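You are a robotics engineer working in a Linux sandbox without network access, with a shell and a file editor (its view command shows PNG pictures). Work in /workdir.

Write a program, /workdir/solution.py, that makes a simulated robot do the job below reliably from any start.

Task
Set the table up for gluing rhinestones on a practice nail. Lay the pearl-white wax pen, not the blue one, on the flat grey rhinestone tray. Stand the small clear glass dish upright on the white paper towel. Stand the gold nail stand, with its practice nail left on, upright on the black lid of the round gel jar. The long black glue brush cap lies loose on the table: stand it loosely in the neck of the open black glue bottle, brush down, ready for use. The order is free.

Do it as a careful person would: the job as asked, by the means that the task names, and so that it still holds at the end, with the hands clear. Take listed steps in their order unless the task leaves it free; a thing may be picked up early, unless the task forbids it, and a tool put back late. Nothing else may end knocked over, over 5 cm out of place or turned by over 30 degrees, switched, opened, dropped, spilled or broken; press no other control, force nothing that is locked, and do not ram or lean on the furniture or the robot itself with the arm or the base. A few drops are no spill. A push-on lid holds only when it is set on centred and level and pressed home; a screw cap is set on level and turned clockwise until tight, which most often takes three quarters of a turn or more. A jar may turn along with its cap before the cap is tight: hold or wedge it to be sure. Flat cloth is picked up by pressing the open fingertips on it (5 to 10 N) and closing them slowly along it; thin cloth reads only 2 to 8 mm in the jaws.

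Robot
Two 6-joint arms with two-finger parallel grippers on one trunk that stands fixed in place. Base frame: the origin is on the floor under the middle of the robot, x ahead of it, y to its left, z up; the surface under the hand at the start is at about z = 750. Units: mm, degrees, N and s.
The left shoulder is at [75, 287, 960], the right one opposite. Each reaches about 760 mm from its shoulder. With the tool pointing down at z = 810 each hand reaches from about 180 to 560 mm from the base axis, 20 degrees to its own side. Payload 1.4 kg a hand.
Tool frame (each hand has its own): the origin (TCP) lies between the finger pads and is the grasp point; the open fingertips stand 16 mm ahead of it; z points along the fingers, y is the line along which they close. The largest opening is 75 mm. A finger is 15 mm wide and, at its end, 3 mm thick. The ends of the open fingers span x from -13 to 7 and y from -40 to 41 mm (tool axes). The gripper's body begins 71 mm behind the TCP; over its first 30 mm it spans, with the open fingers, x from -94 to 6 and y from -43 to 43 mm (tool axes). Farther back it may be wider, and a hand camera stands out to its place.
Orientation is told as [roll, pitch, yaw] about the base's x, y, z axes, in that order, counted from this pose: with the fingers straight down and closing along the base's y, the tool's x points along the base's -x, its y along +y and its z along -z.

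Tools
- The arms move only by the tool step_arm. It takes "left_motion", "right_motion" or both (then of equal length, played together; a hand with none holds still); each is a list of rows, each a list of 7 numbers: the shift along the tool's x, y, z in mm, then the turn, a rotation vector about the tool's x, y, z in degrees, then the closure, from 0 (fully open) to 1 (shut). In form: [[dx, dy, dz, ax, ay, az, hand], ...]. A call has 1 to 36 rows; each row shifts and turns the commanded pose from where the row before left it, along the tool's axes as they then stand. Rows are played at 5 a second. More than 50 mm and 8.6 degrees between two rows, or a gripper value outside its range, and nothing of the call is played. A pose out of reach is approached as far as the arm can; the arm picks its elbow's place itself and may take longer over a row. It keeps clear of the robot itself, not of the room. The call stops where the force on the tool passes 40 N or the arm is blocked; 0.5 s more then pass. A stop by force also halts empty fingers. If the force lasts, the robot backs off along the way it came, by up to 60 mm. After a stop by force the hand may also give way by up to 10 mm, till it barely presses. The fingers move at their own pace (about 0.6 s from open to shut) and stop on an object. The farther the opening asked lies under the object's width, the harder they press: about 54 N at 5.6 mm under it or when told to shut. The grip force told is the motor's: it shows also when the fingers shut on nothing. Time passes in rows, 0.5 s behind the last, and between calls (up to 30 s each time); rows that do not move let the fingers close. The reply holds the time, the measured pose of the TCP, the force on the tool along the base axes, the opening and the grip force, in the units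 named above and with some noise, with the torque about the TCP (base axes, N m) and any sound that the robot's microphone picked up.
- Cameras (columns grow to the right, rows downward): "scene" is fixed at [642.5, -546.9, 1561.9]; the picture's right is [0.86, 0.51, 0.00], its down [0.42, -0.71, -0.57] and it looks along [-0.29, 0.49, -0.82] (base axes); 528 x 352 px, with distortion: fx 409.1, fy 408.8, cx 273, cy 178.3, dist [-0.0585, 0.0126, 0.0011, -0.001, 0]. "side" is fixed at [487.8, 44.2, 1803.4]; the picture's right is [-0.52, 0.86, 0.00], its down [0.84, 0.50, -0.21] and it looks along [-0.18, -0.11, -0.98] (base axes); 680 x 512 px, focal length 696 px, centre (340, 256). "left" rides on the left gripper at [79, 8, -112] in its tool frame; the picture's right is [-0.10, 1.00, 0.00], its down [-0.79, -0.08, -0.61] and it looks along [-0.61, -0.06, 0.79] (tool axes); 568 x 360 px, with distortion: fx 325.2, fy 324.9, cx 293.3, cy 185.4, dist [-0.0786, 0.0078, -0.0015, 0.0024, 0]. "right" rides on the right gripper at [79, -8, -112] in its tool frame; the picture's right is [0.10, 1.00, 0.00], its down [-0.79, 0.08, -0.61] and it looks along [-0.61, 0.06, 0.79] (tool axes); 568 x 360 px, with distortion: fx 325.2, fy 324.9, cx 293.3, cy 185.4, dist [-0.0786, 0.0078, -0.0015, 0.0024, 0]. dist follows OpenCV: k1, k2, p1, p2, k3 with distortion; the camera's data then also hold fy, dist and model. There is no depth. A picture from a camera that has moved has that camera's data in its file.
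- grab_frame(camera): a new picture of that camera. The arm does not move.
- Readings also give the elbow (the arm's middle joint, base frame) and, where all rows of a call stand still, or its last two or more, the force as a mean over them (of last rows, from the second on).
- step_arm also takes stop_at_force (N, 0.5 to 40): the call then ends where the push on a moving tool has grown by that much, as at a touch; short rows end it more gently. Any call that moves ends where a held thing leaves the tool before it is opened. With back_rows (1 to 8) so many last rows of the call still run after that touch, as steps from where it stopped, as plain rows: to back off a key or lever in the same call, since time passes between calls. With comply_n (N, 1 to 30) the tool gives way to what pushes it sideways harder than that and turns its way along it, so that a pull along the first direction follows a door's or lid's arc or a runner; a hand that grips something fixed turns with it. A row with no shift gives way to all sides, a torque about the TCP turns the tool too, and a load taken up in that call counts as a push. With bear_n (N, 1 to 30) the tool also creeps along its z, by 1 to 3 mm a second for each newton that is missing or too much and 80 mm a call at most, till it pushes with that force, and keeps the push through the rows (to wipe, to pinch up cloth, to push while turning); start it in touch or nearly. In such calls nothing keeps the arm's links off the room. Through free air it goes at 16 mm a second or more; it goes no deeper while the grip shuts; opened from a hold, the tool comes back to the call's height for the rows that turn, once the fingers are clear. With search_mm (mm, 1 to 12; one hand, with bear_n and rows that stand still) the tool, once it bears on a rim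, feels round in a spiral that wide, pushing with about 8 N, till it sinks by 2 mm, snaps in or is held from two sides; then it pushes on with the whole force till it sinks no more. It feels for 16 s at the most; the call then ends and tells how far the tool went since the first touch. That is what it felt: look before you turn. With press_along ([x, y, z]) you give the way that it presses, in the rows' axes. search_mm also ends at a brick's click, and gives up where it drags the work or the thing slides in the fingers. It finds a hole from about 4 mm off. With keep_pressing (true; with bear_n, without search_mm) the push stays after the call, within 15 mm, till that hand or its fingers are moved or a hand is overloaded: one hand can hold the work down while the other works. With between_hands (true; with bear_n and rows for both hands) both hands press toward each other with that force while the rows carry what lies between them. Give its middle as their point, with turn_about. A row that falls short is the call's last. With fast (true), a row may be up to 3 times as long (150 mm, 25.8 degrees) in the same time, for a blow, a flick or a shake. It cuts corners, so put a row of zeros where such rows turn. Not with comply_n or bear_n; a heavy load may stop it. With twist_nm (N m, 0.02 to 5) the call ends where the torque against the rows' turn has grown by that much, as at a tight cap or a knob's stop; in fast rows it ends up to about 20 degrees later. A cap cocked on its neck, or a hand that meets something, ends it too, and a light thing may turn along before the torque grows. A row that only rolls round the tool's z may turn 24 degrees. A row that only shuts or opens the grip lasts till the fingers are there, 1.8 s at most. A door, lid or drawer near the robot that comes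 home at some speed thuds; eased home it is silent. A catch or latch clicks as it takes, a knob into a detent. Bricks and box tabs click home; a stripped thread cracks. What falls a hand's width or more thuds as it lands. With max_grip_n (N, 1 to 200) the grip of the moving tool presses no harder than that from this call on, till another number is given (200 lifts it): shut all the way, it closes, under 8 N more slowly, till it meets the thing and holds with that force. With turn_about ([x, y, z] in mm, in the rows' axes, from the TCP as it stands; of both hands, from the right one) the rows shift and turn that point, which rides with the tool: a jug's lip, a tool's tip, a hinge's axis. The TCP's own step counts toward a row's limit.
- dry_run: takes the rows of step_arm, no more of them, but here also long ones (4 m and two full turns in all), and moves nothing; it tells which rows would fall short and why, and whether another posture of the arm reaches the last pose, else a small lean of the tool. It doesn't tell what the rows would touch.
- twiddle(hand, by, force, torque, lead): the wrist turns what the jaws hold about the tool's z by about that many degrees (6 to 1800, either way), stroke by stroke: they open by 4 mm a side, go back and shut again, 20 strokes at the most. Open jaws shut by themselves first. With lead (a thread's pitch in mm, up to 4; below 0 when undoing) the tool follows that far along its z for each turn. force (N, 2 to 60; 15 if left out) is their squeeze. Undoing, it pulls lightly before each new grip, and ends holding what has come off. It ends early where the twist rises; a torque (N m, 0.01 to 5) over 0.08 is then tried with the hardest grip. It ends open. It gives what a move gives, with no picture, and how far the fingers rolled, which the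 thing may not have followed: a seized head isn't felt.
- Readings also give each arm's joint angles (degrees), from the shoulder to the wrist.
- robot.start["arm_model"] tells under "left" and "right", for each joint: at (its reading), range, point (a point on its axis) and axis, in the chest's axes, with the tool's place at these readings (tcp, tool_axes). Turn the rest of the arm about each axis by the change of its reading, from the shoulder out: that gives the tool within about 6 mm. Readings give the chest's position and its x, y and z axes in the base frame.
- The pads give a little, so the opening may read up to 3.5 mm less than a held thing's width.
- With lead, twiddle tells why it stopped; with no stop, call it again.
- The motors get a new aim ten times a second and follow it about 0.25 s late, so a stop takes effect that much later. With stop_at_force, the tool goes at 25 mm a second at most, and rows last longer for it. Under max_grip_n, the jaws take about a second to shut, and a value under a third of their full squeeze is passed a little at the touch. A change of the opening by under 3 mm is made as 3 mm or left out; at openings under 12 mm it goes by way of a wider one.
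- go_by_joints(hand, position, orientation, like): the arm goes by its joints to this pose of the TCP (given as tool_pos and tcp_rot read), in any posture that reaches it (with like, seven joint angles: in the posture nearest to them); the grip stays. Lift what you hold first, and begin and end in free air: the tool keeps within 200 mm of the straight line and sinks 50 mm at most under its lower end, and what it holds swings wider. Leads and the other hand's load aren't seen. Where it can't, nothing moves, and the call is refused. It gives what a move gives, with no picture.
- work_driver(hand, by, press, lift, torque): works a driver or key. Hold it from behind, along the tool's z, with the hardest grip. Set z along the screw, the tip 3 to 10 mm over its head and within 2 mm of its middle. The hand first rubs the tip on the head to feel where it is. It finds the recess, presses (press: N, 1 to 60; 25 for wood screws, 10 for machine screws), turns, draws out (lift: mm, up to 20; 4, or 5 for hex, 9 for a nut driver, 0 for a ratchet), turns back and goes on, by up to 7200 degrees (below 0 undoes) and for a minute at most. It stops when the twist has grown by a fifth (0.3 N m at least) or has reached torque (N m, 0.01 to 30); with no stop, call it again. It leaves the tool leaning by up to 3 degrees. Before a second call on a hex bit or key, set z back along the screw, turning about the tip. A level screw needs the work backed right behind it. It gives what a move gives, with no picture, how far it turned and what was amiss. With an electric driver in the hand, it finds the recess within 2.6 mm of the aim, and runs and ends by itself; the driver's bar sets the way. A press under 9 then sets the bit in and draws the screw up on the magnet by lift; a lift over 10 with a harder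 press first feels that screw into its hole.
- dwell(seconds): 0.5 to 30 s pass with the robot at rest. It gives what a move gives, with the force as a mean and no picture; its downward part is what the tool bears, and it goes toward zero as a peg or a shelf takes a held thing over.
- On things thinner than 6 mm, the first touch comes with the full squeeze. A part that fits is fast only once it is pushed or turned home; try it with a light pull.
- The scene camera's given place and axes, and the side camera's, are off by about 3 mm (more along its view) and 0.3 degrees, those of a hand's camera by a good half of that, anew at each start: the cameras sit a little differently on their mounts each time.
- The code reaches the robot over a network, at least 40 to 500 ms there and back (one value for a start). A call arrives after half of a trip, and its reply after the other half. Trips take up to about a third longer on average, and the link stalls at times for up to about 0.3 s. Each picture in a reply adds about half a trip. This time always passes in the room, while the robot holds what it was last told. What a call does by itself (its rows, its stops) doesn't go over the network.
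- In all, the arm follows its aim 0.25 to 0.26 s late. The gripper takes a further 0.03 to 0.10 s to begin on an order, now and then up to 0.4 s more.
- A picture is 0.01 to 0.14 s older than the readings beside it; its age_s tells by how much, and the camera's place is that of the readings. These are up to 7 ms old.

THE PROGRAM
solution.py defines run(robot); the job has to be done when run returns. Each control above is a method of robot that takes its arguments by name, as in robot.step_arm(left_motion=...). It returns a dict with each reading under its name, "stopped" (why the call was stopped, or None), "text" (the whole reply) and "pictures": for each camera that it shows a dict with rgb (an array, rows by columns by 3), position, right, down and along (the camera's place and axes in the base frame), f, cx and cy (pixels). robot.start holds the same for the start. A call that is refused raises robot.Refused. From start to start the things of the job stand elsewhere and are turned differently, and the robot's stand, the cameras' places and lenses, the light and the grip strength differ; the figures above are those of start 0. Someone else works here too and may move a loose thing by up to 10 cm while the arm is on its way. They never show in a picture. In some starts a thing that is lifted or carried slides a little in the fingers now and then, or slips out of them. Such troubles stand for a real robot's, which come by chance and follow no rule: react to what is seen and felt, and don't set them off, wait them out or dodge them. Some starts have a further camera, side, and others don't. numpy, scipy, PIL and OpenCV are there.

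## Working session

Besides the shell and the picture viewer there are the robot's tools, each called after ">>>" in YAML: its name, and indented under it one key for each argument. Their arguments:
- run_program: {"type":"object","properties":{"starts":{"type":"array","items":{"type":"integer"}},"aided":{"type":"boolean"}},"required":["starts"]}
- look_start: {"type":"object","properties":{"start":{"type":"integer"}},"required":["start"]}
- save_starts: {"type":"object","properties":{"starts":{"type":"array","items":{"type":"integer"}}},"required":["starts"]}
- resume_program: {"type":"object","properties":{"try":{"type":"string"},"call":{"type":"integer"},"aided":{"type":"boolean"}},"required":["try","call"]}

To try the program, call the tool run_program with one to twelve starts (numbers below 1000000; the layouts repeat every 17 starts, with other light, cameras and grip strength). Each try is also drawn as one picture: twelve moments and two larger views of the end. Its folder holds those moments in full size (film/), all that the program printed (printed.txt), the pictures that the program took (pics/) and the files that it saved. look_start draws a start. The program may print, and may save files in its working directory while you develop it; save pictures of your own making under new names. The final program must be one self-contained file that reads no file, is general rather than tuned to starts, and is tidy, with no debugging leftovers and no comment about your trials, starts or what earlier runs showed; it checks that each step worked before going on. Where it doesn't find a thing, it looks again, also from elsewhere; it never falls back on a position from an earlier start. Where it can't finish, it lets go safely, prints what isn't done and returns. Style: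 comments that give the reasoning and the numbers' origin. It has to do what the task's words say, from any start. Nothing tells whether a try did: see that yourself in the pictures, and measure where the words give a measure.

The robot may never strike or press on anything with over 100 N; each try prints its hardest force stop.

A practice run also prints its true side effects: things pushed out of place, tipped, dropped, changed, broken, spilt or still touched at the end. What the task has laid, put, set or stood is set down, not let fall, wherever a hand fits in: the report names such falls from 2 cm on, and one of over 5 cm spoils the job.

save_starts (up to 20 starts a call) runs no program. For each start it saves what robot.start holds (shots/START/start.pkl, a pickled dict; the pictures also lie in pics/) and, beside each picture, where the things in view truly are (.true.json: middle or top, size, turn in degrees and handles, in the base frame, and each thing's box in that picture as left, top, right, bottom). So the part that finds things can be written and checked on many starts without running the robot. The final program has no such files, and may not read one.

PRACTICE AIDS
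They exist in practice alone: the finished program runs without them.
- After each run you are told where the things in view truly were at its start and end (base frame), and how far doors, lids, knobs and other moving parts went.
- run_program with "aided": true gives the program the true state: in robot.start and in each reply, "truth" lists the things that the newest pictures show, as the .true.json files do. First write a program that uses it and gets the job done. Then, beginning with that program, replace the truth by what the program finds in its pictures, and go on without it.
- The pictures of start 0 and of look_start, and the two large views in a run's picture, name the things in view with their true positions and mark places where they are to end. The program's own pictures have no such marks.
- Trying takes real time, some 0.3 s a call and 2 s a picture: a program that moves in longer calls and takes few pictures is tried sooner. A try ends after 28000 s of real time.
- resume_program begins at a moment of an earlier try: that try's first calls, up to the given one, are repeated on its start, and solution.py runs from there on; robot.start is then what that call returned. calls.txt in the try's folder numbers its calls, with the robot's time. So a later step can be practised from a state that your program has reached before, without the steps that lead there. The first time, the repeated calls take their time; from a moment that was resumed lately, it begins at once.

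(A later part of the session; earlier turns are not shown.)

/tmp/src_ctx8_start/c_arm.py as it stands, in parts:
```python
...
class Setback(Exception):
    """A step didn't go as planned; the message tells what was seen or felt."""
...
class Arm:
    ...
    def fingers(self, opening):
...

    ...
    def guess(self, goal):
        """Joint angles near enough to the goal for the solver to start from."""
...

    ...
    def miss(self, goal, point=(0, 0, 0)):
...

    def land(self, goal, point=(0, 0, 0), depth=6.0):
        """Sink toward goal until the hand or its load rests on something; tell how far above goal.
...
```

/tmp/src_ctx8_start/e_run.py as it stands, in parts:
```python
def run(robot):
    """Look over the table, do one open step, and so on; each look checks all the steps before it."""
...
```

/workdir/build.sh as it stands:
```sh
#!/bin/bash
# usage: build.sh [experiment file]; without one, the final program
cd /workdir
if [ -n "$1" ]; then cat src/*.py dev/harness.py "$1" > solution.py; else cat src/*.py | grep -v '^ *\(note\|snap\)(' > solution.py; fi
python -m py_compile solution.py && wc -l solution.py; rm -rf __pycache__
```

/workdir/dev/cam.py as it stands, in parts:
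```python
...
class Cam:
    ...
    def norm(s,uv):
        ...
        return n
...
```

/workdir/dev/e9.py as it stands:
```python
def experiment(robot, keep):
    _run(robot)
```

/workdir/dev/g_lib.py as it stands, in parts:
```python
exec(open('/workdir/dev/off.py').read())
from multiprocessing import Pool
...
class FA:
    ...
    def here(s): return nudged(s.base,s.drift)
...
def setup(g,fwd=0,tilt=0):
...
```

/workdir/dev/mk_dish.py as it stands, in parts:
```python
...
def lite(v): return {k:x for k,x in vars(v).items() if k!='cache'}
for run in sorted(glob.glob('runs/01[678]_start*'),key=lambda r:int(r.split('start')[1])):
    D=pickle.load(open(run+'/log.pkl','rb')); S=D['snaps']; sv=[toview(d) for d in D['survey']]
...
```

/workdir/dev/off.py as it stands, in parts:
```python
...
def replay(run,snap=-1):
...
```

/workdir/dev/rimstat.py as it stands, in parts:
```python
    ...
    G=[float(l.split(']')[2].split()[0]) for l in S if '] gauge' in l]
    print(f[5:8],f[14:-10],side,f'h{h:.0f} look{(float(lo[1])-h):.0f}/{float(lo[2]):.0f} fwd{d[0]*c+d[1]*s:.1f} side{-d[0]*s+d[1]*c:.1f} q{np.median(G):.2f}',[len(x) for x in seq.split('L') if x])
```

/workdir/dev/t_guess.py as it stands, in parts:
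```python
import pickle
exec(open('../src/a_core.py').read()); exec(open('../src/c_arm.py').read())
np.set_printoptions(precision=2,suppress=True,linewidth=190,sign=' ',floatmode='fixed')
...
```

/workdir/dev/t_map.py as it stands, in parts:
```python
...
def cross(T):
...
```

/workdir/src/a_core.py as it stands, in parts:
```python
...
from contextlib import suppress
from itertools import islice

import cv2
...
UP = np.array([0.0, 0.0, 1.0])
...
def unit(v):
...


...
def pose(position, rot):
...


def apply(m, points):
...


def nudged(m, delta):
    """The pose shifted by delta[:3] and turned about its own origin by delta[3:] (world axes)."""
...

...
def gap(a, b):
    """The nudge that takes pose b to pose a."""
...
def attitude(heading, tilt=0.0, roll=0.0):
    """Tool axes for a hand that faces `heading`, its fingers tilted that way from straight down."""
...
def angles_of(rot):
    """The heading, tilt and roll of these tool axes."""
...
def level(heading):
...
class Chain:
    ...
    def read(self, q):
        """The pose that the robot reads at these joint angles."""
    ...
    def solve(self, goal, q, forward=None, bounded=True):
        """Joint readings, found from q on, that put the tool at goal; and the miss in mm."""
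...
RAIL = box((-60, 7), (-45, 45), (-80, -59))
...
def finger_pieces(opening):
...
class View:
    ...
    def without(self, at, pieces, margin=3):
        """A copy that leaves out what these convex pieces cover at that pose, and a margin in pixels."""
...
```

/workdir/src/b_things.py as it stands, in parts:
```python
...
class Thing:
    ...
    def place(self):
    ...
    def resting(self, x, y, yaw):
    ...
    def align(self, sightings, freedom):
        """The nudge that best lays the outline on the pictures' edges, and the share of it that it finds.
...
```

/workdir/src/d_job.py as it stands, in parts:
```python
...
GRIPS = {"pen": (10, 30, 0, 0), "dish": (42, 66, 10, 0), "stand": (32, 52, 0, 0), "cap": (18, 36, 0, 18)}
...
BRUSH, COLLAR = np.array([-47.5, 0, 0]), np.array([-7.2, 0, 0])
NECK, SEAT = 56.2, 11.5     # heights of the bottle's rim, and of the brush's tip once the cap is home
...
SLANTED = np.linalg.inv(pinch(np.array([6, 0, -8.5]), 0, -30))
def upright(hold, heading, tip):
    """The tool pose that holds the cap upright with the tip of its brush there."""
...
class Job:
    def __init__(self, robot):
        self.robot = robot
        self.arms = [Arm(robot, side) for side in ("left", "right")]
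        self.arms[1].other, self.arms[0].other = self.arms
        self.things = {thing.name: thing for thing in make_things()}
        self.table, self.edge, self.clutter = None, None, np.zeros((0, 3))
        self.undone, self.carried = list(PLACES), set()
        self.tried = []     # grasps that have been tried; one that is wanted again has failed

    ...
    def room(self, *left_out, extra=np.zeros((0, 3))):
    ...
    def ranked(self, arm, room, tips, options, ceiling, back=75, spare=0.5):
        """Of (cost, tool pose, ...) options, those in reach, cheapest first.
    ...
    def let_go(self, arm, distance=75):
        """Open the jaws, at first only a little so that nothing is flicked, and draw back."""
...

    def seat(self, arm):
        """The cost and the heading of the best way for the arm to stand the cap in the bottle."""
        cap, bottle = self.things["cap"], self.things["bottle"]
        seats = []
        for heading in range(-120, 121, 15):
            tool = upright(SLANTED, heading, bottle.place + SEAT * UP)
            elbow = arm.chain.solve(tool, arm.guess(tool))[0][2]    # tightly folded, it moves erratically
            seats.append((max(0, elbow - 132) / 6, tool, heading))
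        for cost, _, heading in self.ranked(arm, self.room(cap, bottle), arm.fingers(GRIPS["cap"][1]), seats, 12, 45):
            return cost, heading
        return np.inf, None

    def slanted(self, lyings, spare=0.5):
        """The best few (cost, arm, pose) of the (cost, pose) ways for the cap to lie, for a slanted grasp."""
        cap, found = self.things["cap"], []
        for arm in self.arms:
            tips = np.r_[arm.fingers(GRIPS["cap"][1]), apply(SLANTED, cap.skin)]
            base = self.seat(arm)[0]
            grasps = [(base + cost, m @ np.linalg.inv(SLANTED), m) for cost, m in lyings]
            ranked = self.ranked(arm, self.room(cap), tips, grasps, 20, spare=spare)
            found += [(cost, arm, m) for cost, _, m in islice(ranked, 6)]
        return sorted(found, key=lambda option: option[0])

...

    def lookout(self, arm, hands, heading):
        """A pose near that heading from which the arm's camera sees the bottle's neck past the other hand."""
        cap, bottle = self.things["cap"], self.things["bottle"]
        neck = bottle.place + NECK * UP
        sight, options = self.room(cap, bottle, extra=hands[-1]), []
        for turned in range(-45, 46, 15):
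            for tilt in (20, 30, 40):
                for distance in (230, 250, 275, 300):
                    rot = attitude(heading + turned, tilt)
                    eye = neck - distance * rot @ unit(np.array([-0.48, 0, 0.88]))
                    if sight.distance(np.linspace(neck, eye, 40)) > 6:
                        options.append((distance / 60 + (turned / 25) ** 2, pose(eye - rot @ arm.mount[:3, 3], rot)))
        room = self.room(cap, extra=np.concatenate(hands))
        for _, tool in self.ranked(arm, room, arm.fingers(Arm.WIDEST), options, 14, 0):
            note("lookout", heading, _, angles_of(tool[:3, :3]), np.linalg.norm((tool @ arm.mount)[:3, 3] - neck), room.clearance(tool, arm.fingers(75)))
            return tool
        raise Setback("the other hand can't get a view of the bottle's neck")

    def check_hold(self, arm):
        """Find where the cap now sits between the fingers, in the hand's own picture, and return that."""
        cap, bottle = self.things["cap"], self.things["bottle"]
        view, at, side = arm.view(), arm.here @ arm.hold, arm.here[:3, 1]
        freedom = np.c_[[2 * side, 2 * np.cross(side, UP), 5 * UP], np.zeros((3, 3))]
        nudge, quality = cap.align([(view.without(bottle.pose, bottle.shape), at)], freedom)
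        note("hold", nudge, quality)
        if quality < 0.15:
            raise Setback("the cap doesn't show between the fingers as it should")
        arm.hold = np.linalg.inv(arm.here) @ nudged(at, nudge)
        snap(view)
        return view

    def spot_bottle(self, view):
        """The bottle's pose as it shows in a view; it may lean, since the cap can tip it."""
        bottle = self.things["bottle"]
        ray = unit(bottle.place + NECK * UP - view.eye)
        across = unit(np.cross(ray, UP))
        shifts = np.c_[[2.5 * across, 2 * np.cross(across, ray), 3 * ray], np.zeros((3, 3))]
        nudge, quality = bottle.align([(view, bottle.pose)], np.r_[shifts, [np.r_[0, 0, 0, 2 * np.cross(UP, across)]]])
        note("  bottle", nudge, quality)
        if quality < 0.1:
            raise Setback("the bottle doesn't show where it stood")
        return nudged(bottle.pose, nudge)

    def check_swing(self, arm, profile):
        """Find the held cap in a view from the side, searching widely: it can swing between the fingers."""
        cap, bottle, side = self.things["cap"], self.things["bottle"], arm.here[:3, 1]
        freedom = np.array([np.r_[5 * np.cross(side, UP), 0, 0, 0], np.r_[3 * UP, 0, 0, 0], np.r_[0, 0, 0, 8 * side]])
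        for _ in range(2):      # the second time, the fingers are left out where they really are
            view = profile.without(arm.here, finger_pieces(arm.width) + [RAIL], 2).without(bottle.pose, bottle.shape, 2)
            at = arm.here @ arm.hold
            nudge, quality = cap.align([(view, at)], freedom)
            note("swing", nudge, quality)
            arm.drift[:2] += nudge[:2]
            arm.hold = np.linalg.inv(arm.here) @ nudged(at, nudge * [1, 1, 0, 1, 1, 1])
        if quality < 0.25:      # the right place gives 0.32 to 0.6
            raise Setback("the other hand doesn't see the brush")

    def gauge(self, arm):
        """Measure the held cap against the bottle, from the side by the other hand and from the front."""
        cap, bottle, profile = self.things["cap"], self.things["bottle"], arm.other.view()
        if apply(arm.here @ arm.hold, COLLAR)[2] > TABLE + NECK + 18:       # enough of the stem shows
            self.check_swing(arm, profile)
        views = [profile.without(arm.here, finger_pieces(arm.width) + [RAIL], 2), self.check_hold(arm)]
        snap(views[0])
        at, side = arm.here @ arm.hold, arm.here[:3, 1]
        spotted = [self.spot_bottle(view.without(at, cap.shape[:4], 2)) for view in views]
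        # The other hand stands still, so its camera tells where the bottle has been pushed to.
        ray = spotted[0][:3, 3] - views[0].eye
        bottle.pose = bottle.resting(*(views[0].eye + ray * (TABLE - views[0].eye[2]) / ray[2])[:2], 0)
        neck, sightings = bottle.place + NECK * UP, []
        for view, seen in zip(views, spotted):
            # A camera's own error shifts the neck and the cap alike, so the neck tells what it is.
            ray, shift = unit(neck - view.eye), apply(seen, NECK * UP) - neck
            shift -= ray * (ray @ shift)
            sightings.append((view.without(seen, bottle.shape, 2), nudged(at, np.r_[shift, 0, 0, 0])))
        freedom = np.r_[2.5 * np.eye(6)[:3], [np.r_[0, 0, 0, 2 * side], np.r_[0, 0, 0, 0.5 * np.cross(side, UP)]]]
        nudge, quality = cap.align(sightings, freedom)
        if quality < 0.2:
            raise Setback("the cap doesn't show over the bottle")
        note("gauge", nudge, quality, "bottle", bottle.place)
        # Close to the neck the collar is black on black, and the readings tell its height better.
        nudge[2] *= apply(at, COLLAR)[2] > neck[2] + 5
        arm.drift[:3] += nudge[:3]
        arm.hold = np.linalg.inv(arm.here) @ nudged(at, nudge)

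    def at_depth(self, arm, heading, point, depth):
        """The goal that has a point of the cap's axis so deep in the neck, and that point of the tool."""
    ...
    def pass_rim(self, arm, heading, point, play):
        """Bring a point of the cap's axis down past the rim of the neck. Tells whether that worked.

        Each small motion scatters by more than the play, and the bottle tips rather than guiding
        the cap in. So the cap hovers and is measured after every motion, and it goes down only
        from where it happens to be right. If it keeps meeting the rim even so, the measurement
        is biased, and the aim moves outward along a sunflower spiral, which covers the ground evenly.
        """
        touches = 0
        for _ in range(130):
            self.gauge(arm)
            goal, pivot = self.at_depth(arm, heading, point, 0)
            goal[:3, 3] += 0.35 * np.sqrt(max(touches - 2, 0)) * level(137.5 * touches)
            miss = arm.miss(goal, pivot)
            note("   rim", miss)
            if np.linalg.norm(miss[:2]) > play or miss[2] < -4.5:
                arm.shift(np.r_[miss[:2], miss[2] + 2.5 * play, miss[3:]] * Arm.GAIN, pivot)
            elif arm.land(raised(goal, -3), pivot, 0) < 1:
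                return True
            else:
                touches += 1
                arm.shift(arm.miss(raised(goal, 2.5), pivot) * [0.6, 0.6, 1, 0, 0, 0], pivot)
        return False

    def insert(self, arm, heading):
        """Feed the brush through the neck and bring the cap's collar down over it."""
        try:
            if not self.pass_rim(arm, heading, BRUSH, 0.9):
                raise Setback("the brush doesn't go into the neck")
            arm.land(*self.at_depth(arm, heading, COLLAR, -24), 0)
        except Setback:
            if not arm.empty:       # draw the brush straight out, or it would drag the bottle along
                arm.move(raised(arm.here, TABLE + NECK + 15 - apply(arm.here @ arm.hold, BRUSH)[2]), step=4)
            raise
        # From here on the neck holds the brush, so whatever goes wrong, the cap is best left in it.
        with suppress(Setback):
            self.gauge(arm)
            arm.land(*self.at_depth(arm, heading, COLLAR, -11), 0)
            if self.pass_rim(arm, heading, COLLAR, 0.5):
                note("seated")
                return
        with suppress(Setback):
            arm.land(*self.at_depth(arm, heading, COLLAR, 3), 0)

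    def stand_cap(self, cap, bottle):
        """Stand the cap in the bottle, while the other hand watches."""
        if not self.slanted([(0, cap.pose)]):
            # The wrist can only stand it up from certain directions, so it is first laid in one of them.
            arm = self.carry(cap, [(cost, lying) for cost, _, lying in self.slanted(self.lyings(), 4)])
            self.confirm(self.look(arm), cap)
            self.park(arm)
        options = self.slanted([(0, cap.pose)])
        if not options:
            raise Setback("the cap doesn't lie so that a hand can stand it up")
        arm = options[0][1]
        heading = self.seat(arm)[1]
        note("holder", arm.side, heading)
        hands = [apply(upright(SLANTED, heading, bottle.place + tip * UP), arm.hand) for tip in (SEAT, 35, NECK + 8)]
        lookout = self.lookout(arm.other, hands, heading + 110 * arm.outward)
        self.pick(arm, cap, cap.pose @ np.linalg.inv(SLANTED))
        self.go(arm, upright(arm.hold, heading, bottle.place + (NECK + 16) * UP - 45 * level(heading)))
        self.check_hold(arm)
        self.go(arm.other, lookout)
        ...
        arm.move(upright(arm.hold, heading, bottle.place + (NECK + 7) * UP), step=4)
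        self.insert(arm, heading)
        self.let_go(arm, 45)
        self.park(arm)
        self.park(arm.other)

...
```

```bash
cd /workdir; python - <<'E'
p='src/d_job.py'; s=open(p).read()
def cut(a,b): return s[s.index(a):s.index(b)]
s=s.replace(cut("    def check_swing(self, arm, profile):","    def gauge(self, arm):"),'''    def check_swing(self, arm, profile):
        """Find the held cap in a view from the side, searching widely: it can swing between the fingers."""
        cap, bottle = self.things["cap"], self.things["bottle"]
        tool, at, side = arm.here, arm.here @ arm.hold, arm.here[:3, 1]
        freedom = np.array([np.r_[5 * np.cross(side, UP), 0, 0, 0], np.r_[3 * UP, 0, 0, 0], np.r_[0, 0, 0, 8 * side]])
        for _ in range(2):      # the second time, the fingers are left out where they really are
            view = profile.without(tool, finger_pieces(arm.width) + [RAIL], 2).without(bottle.pose, bottle.shape, 2)
            nudge, quality = cap.align([(view, at)], freedom)
            note("swing", nudge, quality)
            nudge[2] = 0        # the hand's own picture tells the height better
            tool, at = pose(tool[:3, 3] + nudge[:3], tool[:3, :3]), nudged(at, nudge)
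        if quality < 0.25:      # the right place gives 0.32 to 0.6
            raise Setback("the other hand doesn't see the brush")
        arm.drift[:3] += gap(tool, arm.here)[:3]
        arm.hold = np.linalg.inv(tool) @ at

''')
s=s.replace(cut("    def seat(self, arm):","    def slanted(self, lyings"),'''    def lookouts(self, holder, heading):
        """Poses, the best first, from which the other hand's camera sees the neck past the holder at that heading."""
        arm, cap, bottle = holder.other, self.things["cap"], self.things["bottle"]
        hands = [apply(upright(SLANTED, heading, bottle.place + tip * UP), holder.hand) for tip in (SEAT, 35, NECK + 8)]
        neck, sight, options = bottle.place + NECK * UP, self.room(cap, bottle, extra=hands[-1]), []
        for turned, tilt, distance in product(range(-45, 46, 15), (20, 30, 40), (230, 250, 275, 300)):
            rot = attitude(heading + 110 * holder.outward + turned, tilt)       # from the side and a little ahead
            eye = neck - distance * rot @ unit(np.array([-0.48, 0, 0.88]))      # so that it shows past the fingertips
            if sight.distance(np.linspace(neck, eye, 40)) > 6:
                options.append((distance / 60 + (turned / 25) ** 2, pose(eye - rot @ arm.mount[:3, 3], rot)))
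        return self.ranked(arm, self.room(cap, extra=np.concatenate(hands)), arm.fingers(Arm.WIDEST), options, 14, 0)

    def seat(self, arm):
        """The best way for the arm to stand the cap in the bottle: its cost, its heading and the other hand's pose."""
        cap, bottle = self.things["cap"], self.things["bottle"]
        seats = []
        for heading in range(-120, 121, 15):
            tool = upright(SLANTED, heading, bottle.place + SEAT * UP)
            elbow = arm.chain.solve(tool, arm.guess(tool))[0][2]    # tightly folded, it moves erratically
            seats.append((max(0, elbow - 132) / 6, tool, heading))
        for cost, _, heading in self.ranked(arm, self.room(cap, bottle), arm.fingers(GRIPS["cap"][1]), seats, 12, 45):
            for _, lookout in self.lookouts(arm, heading):
                return cost, heading, lookout
        return np.inf, None, None

''')
s=s.replace(cut("    def lookout(self, arm, hands, heading):","    def check_hold(self, arm):"),"")
s=s.replace('''        heading = self.seat(arm)[1]
        note("holder", arm.side, heading)
        hands = [apply(upright(SLANTED, heading, bottle.place + tip * UP), arm.hand) for tip in (SEAT, 35, NECK + 8)]
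        lookout = self.lookout(arm.other, hands, heading + 110 * arm.outward)
''','''        _, heading, lookout = self.seat(arm)
        note("holder", arm.side, heading)
        note("lookout", angles_of(lookout[:3, :3]))
''')
s=s.replace('''        self.insert(arm, heading)
        self.let_go(arm, 45)
''','''        self.tried.append(upright(SLANTED, heading, bottle.place + SEAT * UP))
        self.insert(arm, heading)
        self.let_go(arm, 45)
''')
s=s.replace("        self.tried = []     # grasps that have been tried; one that is wanted again has failed","        self.tried = []     # tool poses that have been tried; one that is wanted again has failed")
s=s.replace('''        touches = 0
        for _ in range(130):
            self.gauge(arm)
''','''        bottle = self.things["bottle"]
        touches, stood = 0, bottle.place
        for _ in range(130):
            self.gauge(arm)
            if np.linalg.norm(bottle.place - stood) > 12:       # the cap is pushing it along
                break
''')
s=s.replace('''            arm.land(*self.at_depth(arm, heading, COLLAR, -24), 0)
        except Setback:
''','''            arm.land(*self.at_depth(arm, heading, COLLAR, -24), 0)
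            self.gauge(arm)
            # Within the neck the stem is up to 2.5 mm off its middle, and outside it at least 7 mm.
            note("inside", arm.miss(*self.at_depth(arm, heading, COLLAR - [24, 0, 0], 0)))
            if np.linalg.norm(arm.miss(*self.at_depth(arm, heading, COLLAR - [24, 0, 0], 0))[:2]) > 5:
                raise Setback("the brush has gone down beside the neck")
        except Setback:
''')
s=s.replace('''        with suppress(Setback):
            self.gauge(arm)
            arm.land(*self.at_depth(arm, heading, COLLAR, -11), 0)
''','''        with suppress(Setback):
            arm.land(*self.at_depth(arm, heading, COLLAR, -11), 0)
''')
open(p,'w').write(s)
p='src/a_core.py'; s=open(p).read()
s=s.replace("from itertools import islice\n","from itertools import islice, product\n")
open(p,'w').write(s)
E
cat > dev/t_in.py <<'E'
exec(open('/workdir/dev/g_lib.py').read())
def one(g):
    job,arm=setup(g)
    try: job.gauge(arm)
    except Setback as e: return g['run']+str(e)
    p=apply(arm.here@arm.hold,COLLAR-[24,0,0])-job.things['bottle'].place
    return f"{np.linalg.norm(p[:2]):.1f}/{p[2]-NECK:.0f}"
with Pool(2) as p: print(*p.map(one,[g for g in G if g['tag']=='in']))
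E
cat > dev/t_seat.py <<'E'
# how often is there a way to stand the cap when the bottle has been moved by up to 100 mm?
exec(open('/workdir/dev/off.py').read())
from multiprocessing import Pool
def note(*a): pass
def one(run):
    job,D=replay(run[5:]); del D; rng=np.random.default_rng(int(run.split('start')[1])); b=job.things['bottle']; home=b.place.copy(); out=[]; t=time.process_time()
    job.things['cap'].pose=job.things['cap'].resting(330,0,90)
    for k in range(5):
        while True:
            p=home+(k>0)*rng.uniform(40,100)*level(rng.uniform(0,360))
            if k==0 or (p[0]>job.edge+20 and job.room(b,job.things['cap']).distance(p[None]+[0,0,12])>18): break
        b.pose=b.resting(*p[:2],0); s=[job.seat(a) for a in job.arms]
        out.append(f"({p[0]:.0f},{p[1]:.0f}) "+'/'.join('-' if x[1] is None else f"{x[1]}:{x[0]:.0f}" for x in s))
    return run[-2:]+' '+'  '.join(out)+f" t{time.process_time()-t:.0f}"
with Pool(2) as p:
    for t in p.imap(one,[r for r in sorted(glob.glob('runs/01[678]_start*')) if int(r[-2:]) not in (38,55,57,58,59,60,61,62)]): print(t,flush=True)
E
time python dev/t_in.py; time timeout 450 python dev/t_seat.py
```

```text
0.6/0 0.7/-3 0.4/-3 1.3/-2 0.4/-3 0.2/-2 0.7/-1 0.4/-0 0.9/-1 0.6/-2 0.7/-5 1.1/-1 0.8/-0 0.9/-0 2.4/-5 1.8/-4 1.1/-3 0.3/-3 0.8/-1 0.7/1 2.6/0 0.5/-2 0.5/-2 1.3/-1 2.1/-4 1.1/-2 1.1/0 2.3/-2 0.9/-2 0.8/-0 0.4/0 0.4/-1
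34 (493,-53) 0:0/30:0  (461,-97) -30:0/-15:0  (509,-120) -30:0/0:0  (451,-138) -45:0/-30:0  (530,24) -60:1/30:0 t9
35 (427,-65) -45:0/-15:0  (473,-65) -15:0/0:0  (473,11) -30:0/30:0  (365,12) -105:1/90:1  (466,-54) -30:0/15:0 t6
36 (360,-72) -60:0/75:3  (411,-122) -45:0/-30:0  (394,-29) -60:0/-30:1  (310,-39) -105:1/90:2  (433,-103) -45:0/-15:0 t6
37 (473,-82) -45:0/15:0  (460,-125) -45:0/-15:0  (416,-64) -45:0/0:0  (512,-50) -45:0/30:0  (510,-43) -30:0/30:0 t7
39 (388,0) -75:0/75:0  (372,45) -105:2/75:0  (407,-72) -45:0/-30:1  (395,49) 30:1/45:0  (340,-83) -60:0/105:1 t5
40 (407,-101) -45:0/-30:0  (497,-65) -45:0/30:0  (371,-42) -75:0/75:2  (443,-71) -45:0/0:0  (483,-80) -45:0/15:0 t5
41 (392,-71) -45:0/-30:1  (414,-113) -45:0/-30:0  (339,2) -105:2/120:1  (336,-114) -60:0/90:4  (349,-113) -60:0/75:4 t7
42 (426,-139) -45:0/-30:0  (472,-146) -45:0/-15:0  (381,-124) -60:0/-45:1  (482,-167) -45:0/-15:0  (436,-73) -45:0/-15:0 t8
43 (453,-24) -15:0/15:0  (475,-59) -15:1/-15:1  (465,50) -60:0/45:0  (446,60) -60:0/45:0  (391,-5) -105:0/-30:1 t6
44 (480,-97) -45:0/0:0  (454,-55) -45:0/0:0  (398,-46) -45:0/-30:1  (504,-30) -15:0/30:0  (437,-110) -45:0/-15:0 t7
45 (510,-133) -45:0/-15:0  (437,-182) -45:0/-30:1  (428,-148) -45:0/-30:1  (414,-114) -45:0/-30:0  (584,-110) -15:1/0:1 t10
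46 (416,-76) -45:0/-15:0  (375,-115) -60:0/60:4  (499,-27) -15:0/30:0  (415,-147) -45:0/-30:0  (323,-76) -90:0/90:3 t7
47 (482,-85) -45:0/0:0  (536,-43) -15:1/-15:1  (439,4) -30:0/30:0  (514,-125) -45:1/-15:1  (512,-21) -30:0/30:0 t6
48 (493,-66) -45:0/15:0  (419,-79) -45:0/-15:0  (514,18) -15:0/30:0  (533,-42) -15:0/-15:1  (444,-18) -30:0/15:0 t8
49 (548,-34) -30:0/15:0  (503,-78) -45:0/15:0  (461,-74) -45:0/0:0  (477,23) -30:0/45:0  (469,-77) -45:0/0:0 t5
50 (498,-71) -45:0/15:0  (465,-115) -45:0/-15:0  (456,-86) -45:0/0:0  (491,-8) -30:0/30:0  (418,-12) -45:0/15:0 t7
56 (387,2) -75:1/75:0  (371,-95) -60:0/90:1  (394,75) 30:1/45:0  (339,61) -75:3/90:0  (382,77) -105:2/45:0 t5
real	0m39.319s
user	1m10.118s
sys	0m5.748s

real	1m4.770s
user	2m3.568s
sys	0m2.349s
```

```bash
cd /workdir; python - <<'E'
p='src/d_job.py'; s=open(p).read()
old=s[s.index("            # Within the neck the stem is up to"):s.index("        except Setback:\n            if not arm.empty:")]
s=s.replace(old,'''            miss = arm.miss(*self.at_depth(arm, heading, COLLAR - [24, 0, 0], 0))
            note("inside", miss)
            # Inside the neck the stem is up to 2.5 mm off its middle, outside it 7 mm; on the rim it is 16 mm short.
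            if np.linalg.norm(miss[:2]) > 5 or miss[2] < -8:
                raise Setback("the brush isn't in the neck")
''')
open(p,'w').write(s)
E
./build.sh; awk 'length>120' solution.py; cp solution.py /tmp/final_v3.py; ./build.sh dev/e9.py
```

```text
1512 solution.py
1573 solution.py
```

>>> run_program:
  starts: [2017,1000,2034,2032]
  aided: true

```text
start 2017: the program ran to its end; ended at 1367 s after 851 calls; force stops 0; side effects: none; picture: runs/024_start2017/film.png
truly, at the start (base frame, mm): pearl wax pen middle [385.0, -17.0, 755.0], turned 8.0 degrees; rhinestone tray middle [448.0, 139.0, 754.0], turned 106.0 degrees; dappen dish middle [471.0, 227.0, 764.0], turned 87.0 degrees; paper towel middle [569.0, 111.0, 751.0], its own corners [[606.0, 181.0, 750.0], [606.0, 181.0, 751.0], [641.0, 77.0, 751.0], [641.0, 77.0, 750.0]], 53% lying open; gold nail stand middle [500.0, -370.0, 768.0], turned 90.0 degrees; gel jar lid middle [546.0, -234.0, 789.0], turned 90.0 degrees; glue brush cap middle [468.0, -70.0, 759.0], turned 90.0 degrees; nail glue bottle middle [511.0, -141.0, 778.0], turned -145.0 degrees; primer brush cap middle [433.0, -275.0, 787.0], turned 98.0 degrees; nail drill handpiece middle [365.0, 197.0, 766.0], turned 90.0 degrees; cotton swab middle [386.0, -279.0, 752.0], turned -168.0 degrees; primer bottle middle [433.0, -275.0, 774.0], turned 98.0 degrees; handpiece cradle middle [365.0, 200.0, 761.0], turned 90.0 degrees; liner brush middle [474.0, -219.0, 755.0], turned 23.0 degrees; blue wax pen middle [433.0, -294.0, 756.0], turned -173.0 degrees; sanding band middle [365.0, 281.0, 766.0], turned to -0.0 degrees (shut 0.0, open 360.0)
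truly, at the end (base frame, mm): pearl wax pen middle [449.0, 138.0, 763.0], turned -59.0 degrees; rhinestone tray middle [448.0, 139.0, 754.0], turned 106.0 degrees; dappen dish middle [569.0, 108.0, 765.0], turned 1.0 degrees; paper towel middle [569.0, 111.0, 751.0], its own corners [[606.0, 181.0, 750.0], [606.0, 181.0, 751.0], [641.0, 77.0, 751.0], [641.0, 77.0, 750.0]], 53% lying open; gold nail stand middle [560.0, -200.0, 813.0], turned 164.0 degrees; gel jar lid middle [556.0, -199.0, 789.0], turned 87.0 degrees; glue brush cap middle [521.0, -154.0, 810.0], turned 78.0 degrees; nail glue bottle middle [521.0, -154.0, 778.0], turned -145.0 degrees; sanding band middle [365.0, 281.0, 766.0], turned to -0.0 degrees (shut 0.0, open 360.0); primer brush cap middle [433.0, -275.0, 787.0], turned 98.0 degrees; direction slider middle [403.0, -490.0, 825.0], slid to 0.0 (shut 0.0, open 14.0); cotton swab middle [386.0, -279.0, 752.0], turned -168.0 degrees; nail drill handpiece middle [365.0, 197.0, 766.0], turned 90.0 degrees; handpiece cradle middle [365.0, 200.0, 761.0], turned 90.0 degrees; cherry brush cap middle [465.0, 335.0, 789.0], turned 76.0 degrees; primer bottle middle [433.0, -275.0, 774.0], turned 98.0 degrees
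truly, parts that move: sanding band turns from 0 (shut) to 360 (open) degrees: -0 at the start, -0 to -0 on the way, -0 at the end; direction slider slides from 0 (shut) to 14 (open) mm: 0 at the start, 0 to 0 on the way, 0 at the end; drill power switch turns from -13 (shut) to 13 (open) degrees: -13 at the start, -13 to -13 on the way, -13 at the end; clamp lamp switch turns from -13 (shut) to 13 (open) degrees: 13 at the start, 13 to 13 on the way, 13 at the end; speed dial turns from 0 (shut) to 270 (open) degrees: 0 at the start, 0 to 0 on the way, 0 at the end; rhinestone box lid turns from 0 (shut) to 115 (open) degrees: -0 at the start, -0 to -0 on the way, -0 at the end
Setback: the jar is no longer where it was.
Setback: the right arm was stopped: stopped in row 4 (right hand): the held thing left the tool; the commanded pose is now the measured one.
Done: the dish is on the towel.
Done: the pen is on the tray.
Done: the stand is on the jar.
Done: the cap is on the bottle.
real 1466 cpu 215 calls 851

start 1000: the program ran to its end; ended at 1261 s after 622 calls; force stops 0; side effects: none; picture: runs/024_start1000/film.png
truly, at the start (base frame, mm): pearl wax pen middle [310.0, 23.0, 755.0], turned 56.0 degrees; rhinestone tray middle [380.0, 170.0, 754.0], turned 90.0 degrees; dappen dish middle [396.0, 252.0, 764.0], turned 6.0 degrees; paper towel middle [519.0, 160.0, 751.0], its own corners [[556.0, 231.0, 750.0], [556.0, 231.0, 751.0], [591.0, 127.0, 751.0], [591.0, 127.0, 750.0]], 53% lying open; gold nail stand middle [450.0, -320.0, 768.0], turned 90.0 degrees; gel jar lid middle [496.0, -184.0, 789.0], turned 90.0 degrees; glue brush cap middle [417.0, -20.0, 759.0], turned 90.0 degrees; nail glue bottle middle [492.0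, -72.0, 778.0], turned 63.0 degrees; primer brush cap middle [383.0, -225.0, 787.0], turned 98.0 degrees; nail drill handpiece middle [315.0, 247.0, 766.0], turned 90.0 degrees; handpiece cradle middle [315.0, 250.0, 761.0], turned 90.0 degrees; primer bottle middle [383.0, -225.0, 774.0], turned 98.0 degrees; cotton swab middle [336.0, -229.0, 752.0], turned -168.0 degrees; liner brush middle [424.0, -169.0, 755.0], turned 23.0 degrees; blue wax pen middle [383.0, -244.0, 756.0], turned -173.0 degrees; sanding band middle [315.0, 331.0, 766.0], turned to -0.0 degrees (shut 0.0, open 360.0)
truly, at the end (base frame, mm): pearl wax pen middle [381.0, 173.0, 763.0], turned 90.0 degrees; rhinestone tray middle [380.0, 170.0, 754.0], turned 90.0 degrees; dappen dish middle [516.0, 160.0, 765.0], turned -3.0 degrees; paper towel middle [519.0, 160.0, 751.0], its own corners [[556.0, 231.0, 750.0], [556.0, 231.0, 751.0], [591.0, 127.0, 751.0], [591.0, 127.0, 750.0]], 53% lying open; gold nail stand middle [499.0, -184.0, 813.0], turned 75.0 degrees; gel jar lid middle [496.0, -184.0, 789.0], turned 90.0 degrees; glue brush cap middle [491.0, -71.0, 810.0], turned 52.0 degrees; nail glue bottle middle [491.0, -71.0, 778.0], turned 63.0 degrees; direction slider middle [353.0, -440.0, 825.0], slid to 0.0 (shut 0.0, open 14.0); sanding band middle [315.0, 331.0, 766.0], turned to -0.0 degrees (shut 0.0, open 360.0); nail drill handpiece middle [315.0, 247.0, 766.0], turned 90.0 degrees; drill power switch middle [393.0, -432.0, 822.0], turned to -13.0 degrees (shut -13.0, open 13.0); handpiece cradle middle [315.0, 250.0, 761.0], turned 90.0 degrees; cherry brush cap middle [415.0, 385.0, 789.0], turned 76.0 degrees; primer brush cap middle [383.0, -225.0, 787.0], turned 98.0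 degrees; cotton swab middle [336.0, -229.0, 752.0], turned -168.0 degrees
truly, parts that move: sanding band turns from 0 (shut) to 360 (open) degrees: -0 at the start, -0 to -0 on the way, -0 at the end; direction slider slides from 0 (shut) to 14 (open) mm: 0 at the start, 0 to 0 on the way, 0 at the end; drill power switch turns from -13 (shut) to 13 (open) degrees: -13 at the start, -13 to -13 on the way, -13 at the end; speed dial turns from 0 (shut) to 270 (open) degrees: 0 at the start, 0 to 0 on the way, 0 at the end; rhinestone box lid turns from 0 (shut) to 115 (open) degrees: -0 at the start, -0 to -0 on the way, -0 at the end
Done: the dish is on the towel.
Done: the pen is on the tray.
Done: the stand is on the jar.
Done: the cap is on the bottle.
real 1291 cpu 171 calls 622

start 2034: the program ran to its end; ended at 1114 s after 607 calls; force stops 0; side effects: none; picture: runs/024_start2034/film.png
truly, at the start (base frame, mm): pearl wax pen middle [385.0, -17.0, 755.0], turned 8.0 degrees; rhinestone tray middle [448.0, 139.0, 754.0], turned 106.0 degrees; dappen dish middle [471.0, 227.0, 764.0], turned 87.0 degrees; paper towel middle [569.0, 111.0, 751.0], its own corners [[606.0, 181.0, 750.0], [606.0, 181.0, 751.0], [641.0, 77.0, 751.0], [641.0, 77.0, 750.0]], 53% lying open; gold nail stand middle [500.0, -370.0, 768.0], turned 90.0 degrees; gel jar lid middle [546.0, -234.0, 789.0], turned 90.0 degrees; glue brush cap middle [468.0, -70.0, 759.0], turned 90.0 degrees; nail glue bottle middle [511.0, -141.0, 778.0], turned -145.0 degrees; primer brush cap middle [433.0, -275.0, 787.0], turned 98.0 degrees; nail drill handpiece middle [365.0, 197.0, 766.0], turned 90.0 degrees; cotton swab middle [386.0, -279.0, 752.0], turned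 -168.0 degrees; primer bottle middle [433.0, -275.0, 774.0], turned 98.0 degrees; handpiece cradle middle [365.0, 200.0, 761.0], turned 90.0 degrees; liner brush middle [474.0, -219.0, 755.0], turned 23.0 degrees; blue wax pen middle [433.0, -294.0, 756.0], turned -173.0 degrees; coiled cord middle [305.0, -189.0, 678.0]
truly, at the end (base frame, mm): pearl wax pen middle [448.0, 139.0, 763.0], turned -59.0 degrees; rhinestone tray middle [448.0, 139.0, 754.0], turned 106.0 degrees; dappen dish middle [569.0, 108.0, 765.0], turned 1.0 degrees; paper towel middle [569.0, 111.0, 751.0], its own corners [[606.0, 181.0, 750.0], [606.0, 181.0, 751.0], [641.0, 77.0, 751.0], [641.0, 77.0, 750.0]], 53% lying open; gold nail stand middle [548.0, -236.0, 813.0], turned 75.0 degrees; gel jar lid middle [546.0, -234.0, 789.0], turned 90.0 degrees; glue brush cap middle [510.0, -141.0, 810.0], turned 12.0 degrees; nail glue bottle middle [510.0, -141.0, 778.0], turned -145.0 degrees; sanding band middle [365.0, 281.0, 766.0], turned to -0.0 degrees (shut 0.0, open 360.0); primer brush cap middle [433.0, -275.0, 787.0], turned 98.0 degrees; cotton swab middle [386.0, -279.0, 752.0], turned -168.0 degrees; direction slider middle [403.0, -490.0, 825.0], slid to 0.0 (shut 0.0, open 14.0); nail drill handpiece middle [365.0, 197.0, 766.0], turned 90.0 degrees; handpiece cradle middle [365.0, 200.0, 761.0], turned 90.0 degrees; cherry brush cap middle [465.0, 335.0, 789.0], turned 76.0 degrees; primer bottle middle [433.0, -275.0, 774.0], turned 98.0 degrees
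truly, parts that move: sanding band turns from 0 (shut) to 360 (open) degrees: -0 at the start, -0 to -0 on the way, -0 at the end; direction slider slides from 0 (shut) to 14 (open) mm: 0 at the start, 0 to 0 on the way, 0 at the end; drill power switch turns from -13 (shut) to 13 (open) degrees: -13 at the start, -13 to -13 on the way, -13 at the end; clamp lamp switch turns from -13 (shut) to 13 (open) degrees: 13 at the start, 13 to 13 on the way, 13 at the end; speed dial turns from 0 (shut) to 270 (open) degrees: 0 at the start, 0 to 0 on the way, 0 at the end; rhinestone box lid turns from 0 (shut) to 115 (open) degrees: -0 at the start, -0 to -0 on the way, -0 at the end
Done: the dish is on the towel.
Done: the pen is on the tray.
Done: the stand is on the jar.
Done: the cap is on the bottle.
real 1177 cpu 182 calls 607

start 2032: the program ran to its end; ended at 991 s after 592 calls; force stops 0; side effects: none; picture: runs/024_start2032/film.png
truly, at the start (base frame, mm): pearl wax pen middle [242.0, -17.0, 755.0], turned 102.0 degrees; rhinestone tray middle [324.0, 107.0, 754.0], turned 177.0 degrees; dappen dish middle [300.0, 444.0, 764.0], turned -110.0 degrees; paper towel middle [469.0, 210.0, 751.0], its own corners [[506.0, 281.0, 750.0], [506.0, 281.0, 751.0], [541.0, 177.0, 751.0], [541.0, 177.0, 750.0]], 53% lying open; gold nail stand middle [400.0, -270.0, 768.0], turned 90.0 degrees; gel jar lid middle [446.0, -134.0, 789.0], turned 90.0 degrees; glue brush cap middle [367.0, 30.0, 759.0], turned 90.0 degrees; nail glue bottle middle [455.0, -24.0, 778.0], turned -126.0 degrees; primer brush cap middle [333.0, -175.0, 787.0], turned 98.0 degrees; primer bottle middle [333.0, -175.0, 774.0], turned 98.0 degrees; liner brush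 middle [374.0, -119.0, 755.0], turned 23.0 degrees; cotton swab middle [286.0, -179.0, 752.0], turned -168.0 degrees; blue wax pen middle [333.0, -194.0, 756.0], turned -173.0 degrees; nail drill handpiece middle [265.0, 297.0, 766.0], turned 90.0 degrees; handpiece cradle middle [265.0, 300.0, 761.0], turned 90.0 degrees; builder gel jar middle [446.0, -134.0, 770.0], turned 90.0 degrees
truly, at the end (base frame, mm): pearl wax pen middle [323.0, 110.0, 763.0], turned 177.0 degrees; rhinestone tray middle [324.0, 107.0, 754.0], turned 177.0 degrees; dappen dish middle [470.0, 209.0, 765.0], turned -120.0 degrees; paper towel middle [469.0, 210.0, 751.0], its own corners [[506.0, 281.0, 750.0], [506.0, 281.0, 751.0], [541.0, 177.0, 751.0], [541.0, 177.0, 750.0]], 53% lying open; gold nail stand middle [450.0, -132.0, 813.0], turned 75.0 degrees; gel jar lid middle [446.0, -134.0, 789.0], turned 90.0 degrees; glue brush cap middle [455.0, -25.0, 810.0], turned 67.0 degrees; nail glue bottle middle [455.0, -25.0, 778.0], turned -126.0 degrees; direction slider middle [303.0, -390.0, 825.0], slid to 0.0 (shut 0.0, open 14.0); drill power switch middle [343.0, -382.0, 822.0], turned to -13.0 degrees (shut -13.0, open 13.0); speed dial middle [342.0, -441.0, 826.0], turned to 0.0 degrees (shut 0.0, open 270.0); nail drill handpiece middle [265.0, 297.0, 766.0], turned 90.0 degrees; nail drill control box middle [325.0, -420.0, 785.0], turned 90.0 degrees; handpiece cradle middle [265.0, 300.0, 761.0], turned 90.0 degrees; cherry brush cap middle [365.0, 435.0, 789.0], turned 76.0 degrees; primer brush cap middle [333.0, -175.0, 787.0], turned 98.0 degrees
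truly, parts that move: sanding band turns from 0 (shut) to 360 (open) degrees: -0 at the start, -0 to -0 on the way, -0 at the end; direction slider slides from 0 (shut) to 14 (open) mm: 0 at the start, 0 to 0 on the way, 0 at the end; drill power switch turns from -13 (shut) to 13 (open) degrees: -13 at the start, -13 to -13 on the way, -13 at the end; speed dial turns from 0 (shut) to 270 (open) degrees: 0 at the start, 0 to 0 on the way, 0 at the end
Done: the dish is on the towel.
Done: the pen is on the tray.
Done: the stand is on the jar.
Done: the cap is on the bottle.
real 1050 cpu 173 calls 592
```

```bash
cd /workdir; cp /tmp/final_v3.py solution.py; sed -i 's/; lo=re.search.*$//; s/ look{(float(lo\[1\])-h):.0f}\/{float(lo\[2\]):.0f}//' dev/rimstat.py; python dev/rimstat.py 'runs/024*'; grep -v '   land\|candidate' runs/024_start2017/notes.txt | awk '/plan stand/{f=1} /holder/{c++} f&&c<1' | grep -v 'confirm \(tray\|towel\|bottle\)\|in place \(dish\|pen\)' | sed "s/'pen.*'stand'/../; s/np.float64//; s/  */ /g" | cut -c1-150 | head -50; grep -n 'STOPPED\|holder\|inside\|seated' runs/024_*/notes.txt | cut -c9-150
```

```text
024 1000 l h-45 fwd0.6 side1.1 q0.64 [3, 2, 3, 3, 10]
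024 2017 l h-45 fwd6.5 side-0.8 q0.42 [6, 5, 12]
024 2032 l h-15 fwd-0.1 side2.6 q0.58 [5, 6]
024 2034 l h-45 fwd-0.0 side-0.6 q0.55 [11, 5]
[264|45] plan stand ((2.2291749996307457), 'right', array([ 0.0, 16.0, 0.0]))
[271|46] confirm stand [ 0.0 -0.8 0.0 0.0 0.0 0.0] 0.80
[274|47] confirm stand [-0.5 0.1 0.0 0.0 0.0 0.0] 0.88
[281|47] landed -1.02 [ 0.1 0.0 -1.0 0.0 0.0 0.0]
[285|48] confirm stand [-0.4 -0.1 0.0 0.0 0.0 0.0] 0.82
[288|48] width 30.50
[290|49] confirm stand [-0.1 -1.3 0.0 0.0 0.0 0.0] 0.81
[295|50] confirm jar [ 11.4 7.8 0.0 0.0 0.0 0.0] 0.15
[373|68] confirm jar [ 6.1 24.0 0.0 0.0 0.0 0.0] 0.38
[373|68] in place stand [ 1.2 -7.9 0.0 0.0 0.0 0.0] 0.00
[373|68] confirm stand [ 2.6 2.7 0.0 0.0 0.0 0.0] 0.70
[373|68] confirm cap [-0.0 -0.2 0.0 0.0 0.0 0.0] 0.68
[373|68] stock ['stand', 'cap'] {..: [499.0, -363.0, 750.0], 'jar': [555.0, -194.0, 750.0], 'cap': [468.0, -64.0, 758.0], 'bottle': [510.0, -135.0, 75
[373|68] plan stand ((2.671750117464084), 'right', array([-14.9, 24.0, 0.0]))
[380|69] confirm stand [-0.8 0.4 0.0 0.0 0.0 0.0] 0.78
[383|70] confirm stand [-0.3 0.2 0.0 0.0 0.0 0.0] 0.87
[391|70] landed -1.43 [ 0.3 0.0 -1.4 0.0 -0.1 0.2]
[395|71] confirm stand [-0.5 0.1 0.0 0.0 0.0 0.0] 0.87
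[398|71] width 30.50
[400|72] confirm stand [-0.3 -0.8 0.0 0.0 0.0 0.0] 0.89
[401|72] STOPPED stopped in row 4 (right hand): the held thing left the tool; the commanded pose is now the measured one
[482|90] confirm jar [-0.1 -0.2 0.0 0.0 0.0 0.0] 0.62
[482|90] in place stand [ 1.7 -1.1 0.0 0.0 0.0 0.0] 0.00
[482|90] confirm stand [ 2.5 -0.8 0.0 0.0 0.0 0.0] 0.71
[482|90] confirm cap [-0.0 0.1 0.0 0.0 0.0 -0.5] 0.52
[482|90] stock ['stand', 'cap'] {..: [502.0, -363.0, 750.0], 'jar': [554.0, -194.0, 750.0], 'cap': [468.0, -64.0, 758.0], 'bottle': [510.0, -135.0, 75
[482|90] plan cap ((3.468927994166462), 'right', array([-1.3, 8.0, 0.0]))
[489|91] confirm cap [ 0.0 0.1 0.0 0.0 0.0 0.2] 0.75
[492|92] confirm cap [-0.1 0.1 0.0 0.0 0.0 -0.0] 0.76
[499|92] landed 0.11 [ 0.2 0.6 0.1 0.1 -0.1 0.1]
[503|93] confirm cap [ 0.1 0.1 0.0 0.0 0.0 0.2] 0.75
[506|93] width 17.30
[524|94] set down -1.12 [-1.1 -1.0 -1.1 -0.5 0.4 0.1]
[531|95] confirm cap [ 0.6 -1.0 0.0 0.0 0.0 -0.5] 0.66
_start1000/notes.txt:157:[424|73] holder left -45
_start1000/notes.txt:205:[479|86] inside [ 1.0 -0.3  1.6 -0.5 -0.6 -0.1]
_start1000/notes.txt:313:[549|122] seated
_start2017/notes.txt:142:[401|72] STOPPED stopped in row 4 (right hand): the held thing left the tool; the commanded pose is now the measured 
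_start2017/notes.txt:187:[536|95] holder left -45
_start2017/notes.txt:258:[602|114] inside [ 0.9  0.4  2.9  0.1 -0.0  0.2]
_start2032/notes.txt:165:[432|73] holder left -15
_start2032/notes.txt:231:[496|90] inside [ 0.1 -0.7  2.3  0.0 -0.5  0.2]
_start2032/notes.txt:269:[520|102] seated
_start2034/notes.txt:163:[431|73] holder left -45
_start2034/notes.txt:269:[512|102] inside [ 0.4 -0.4  2.6 -0.0 -0.2  0.1]
_start2034/notes.txt:303:[534|112] seated
```

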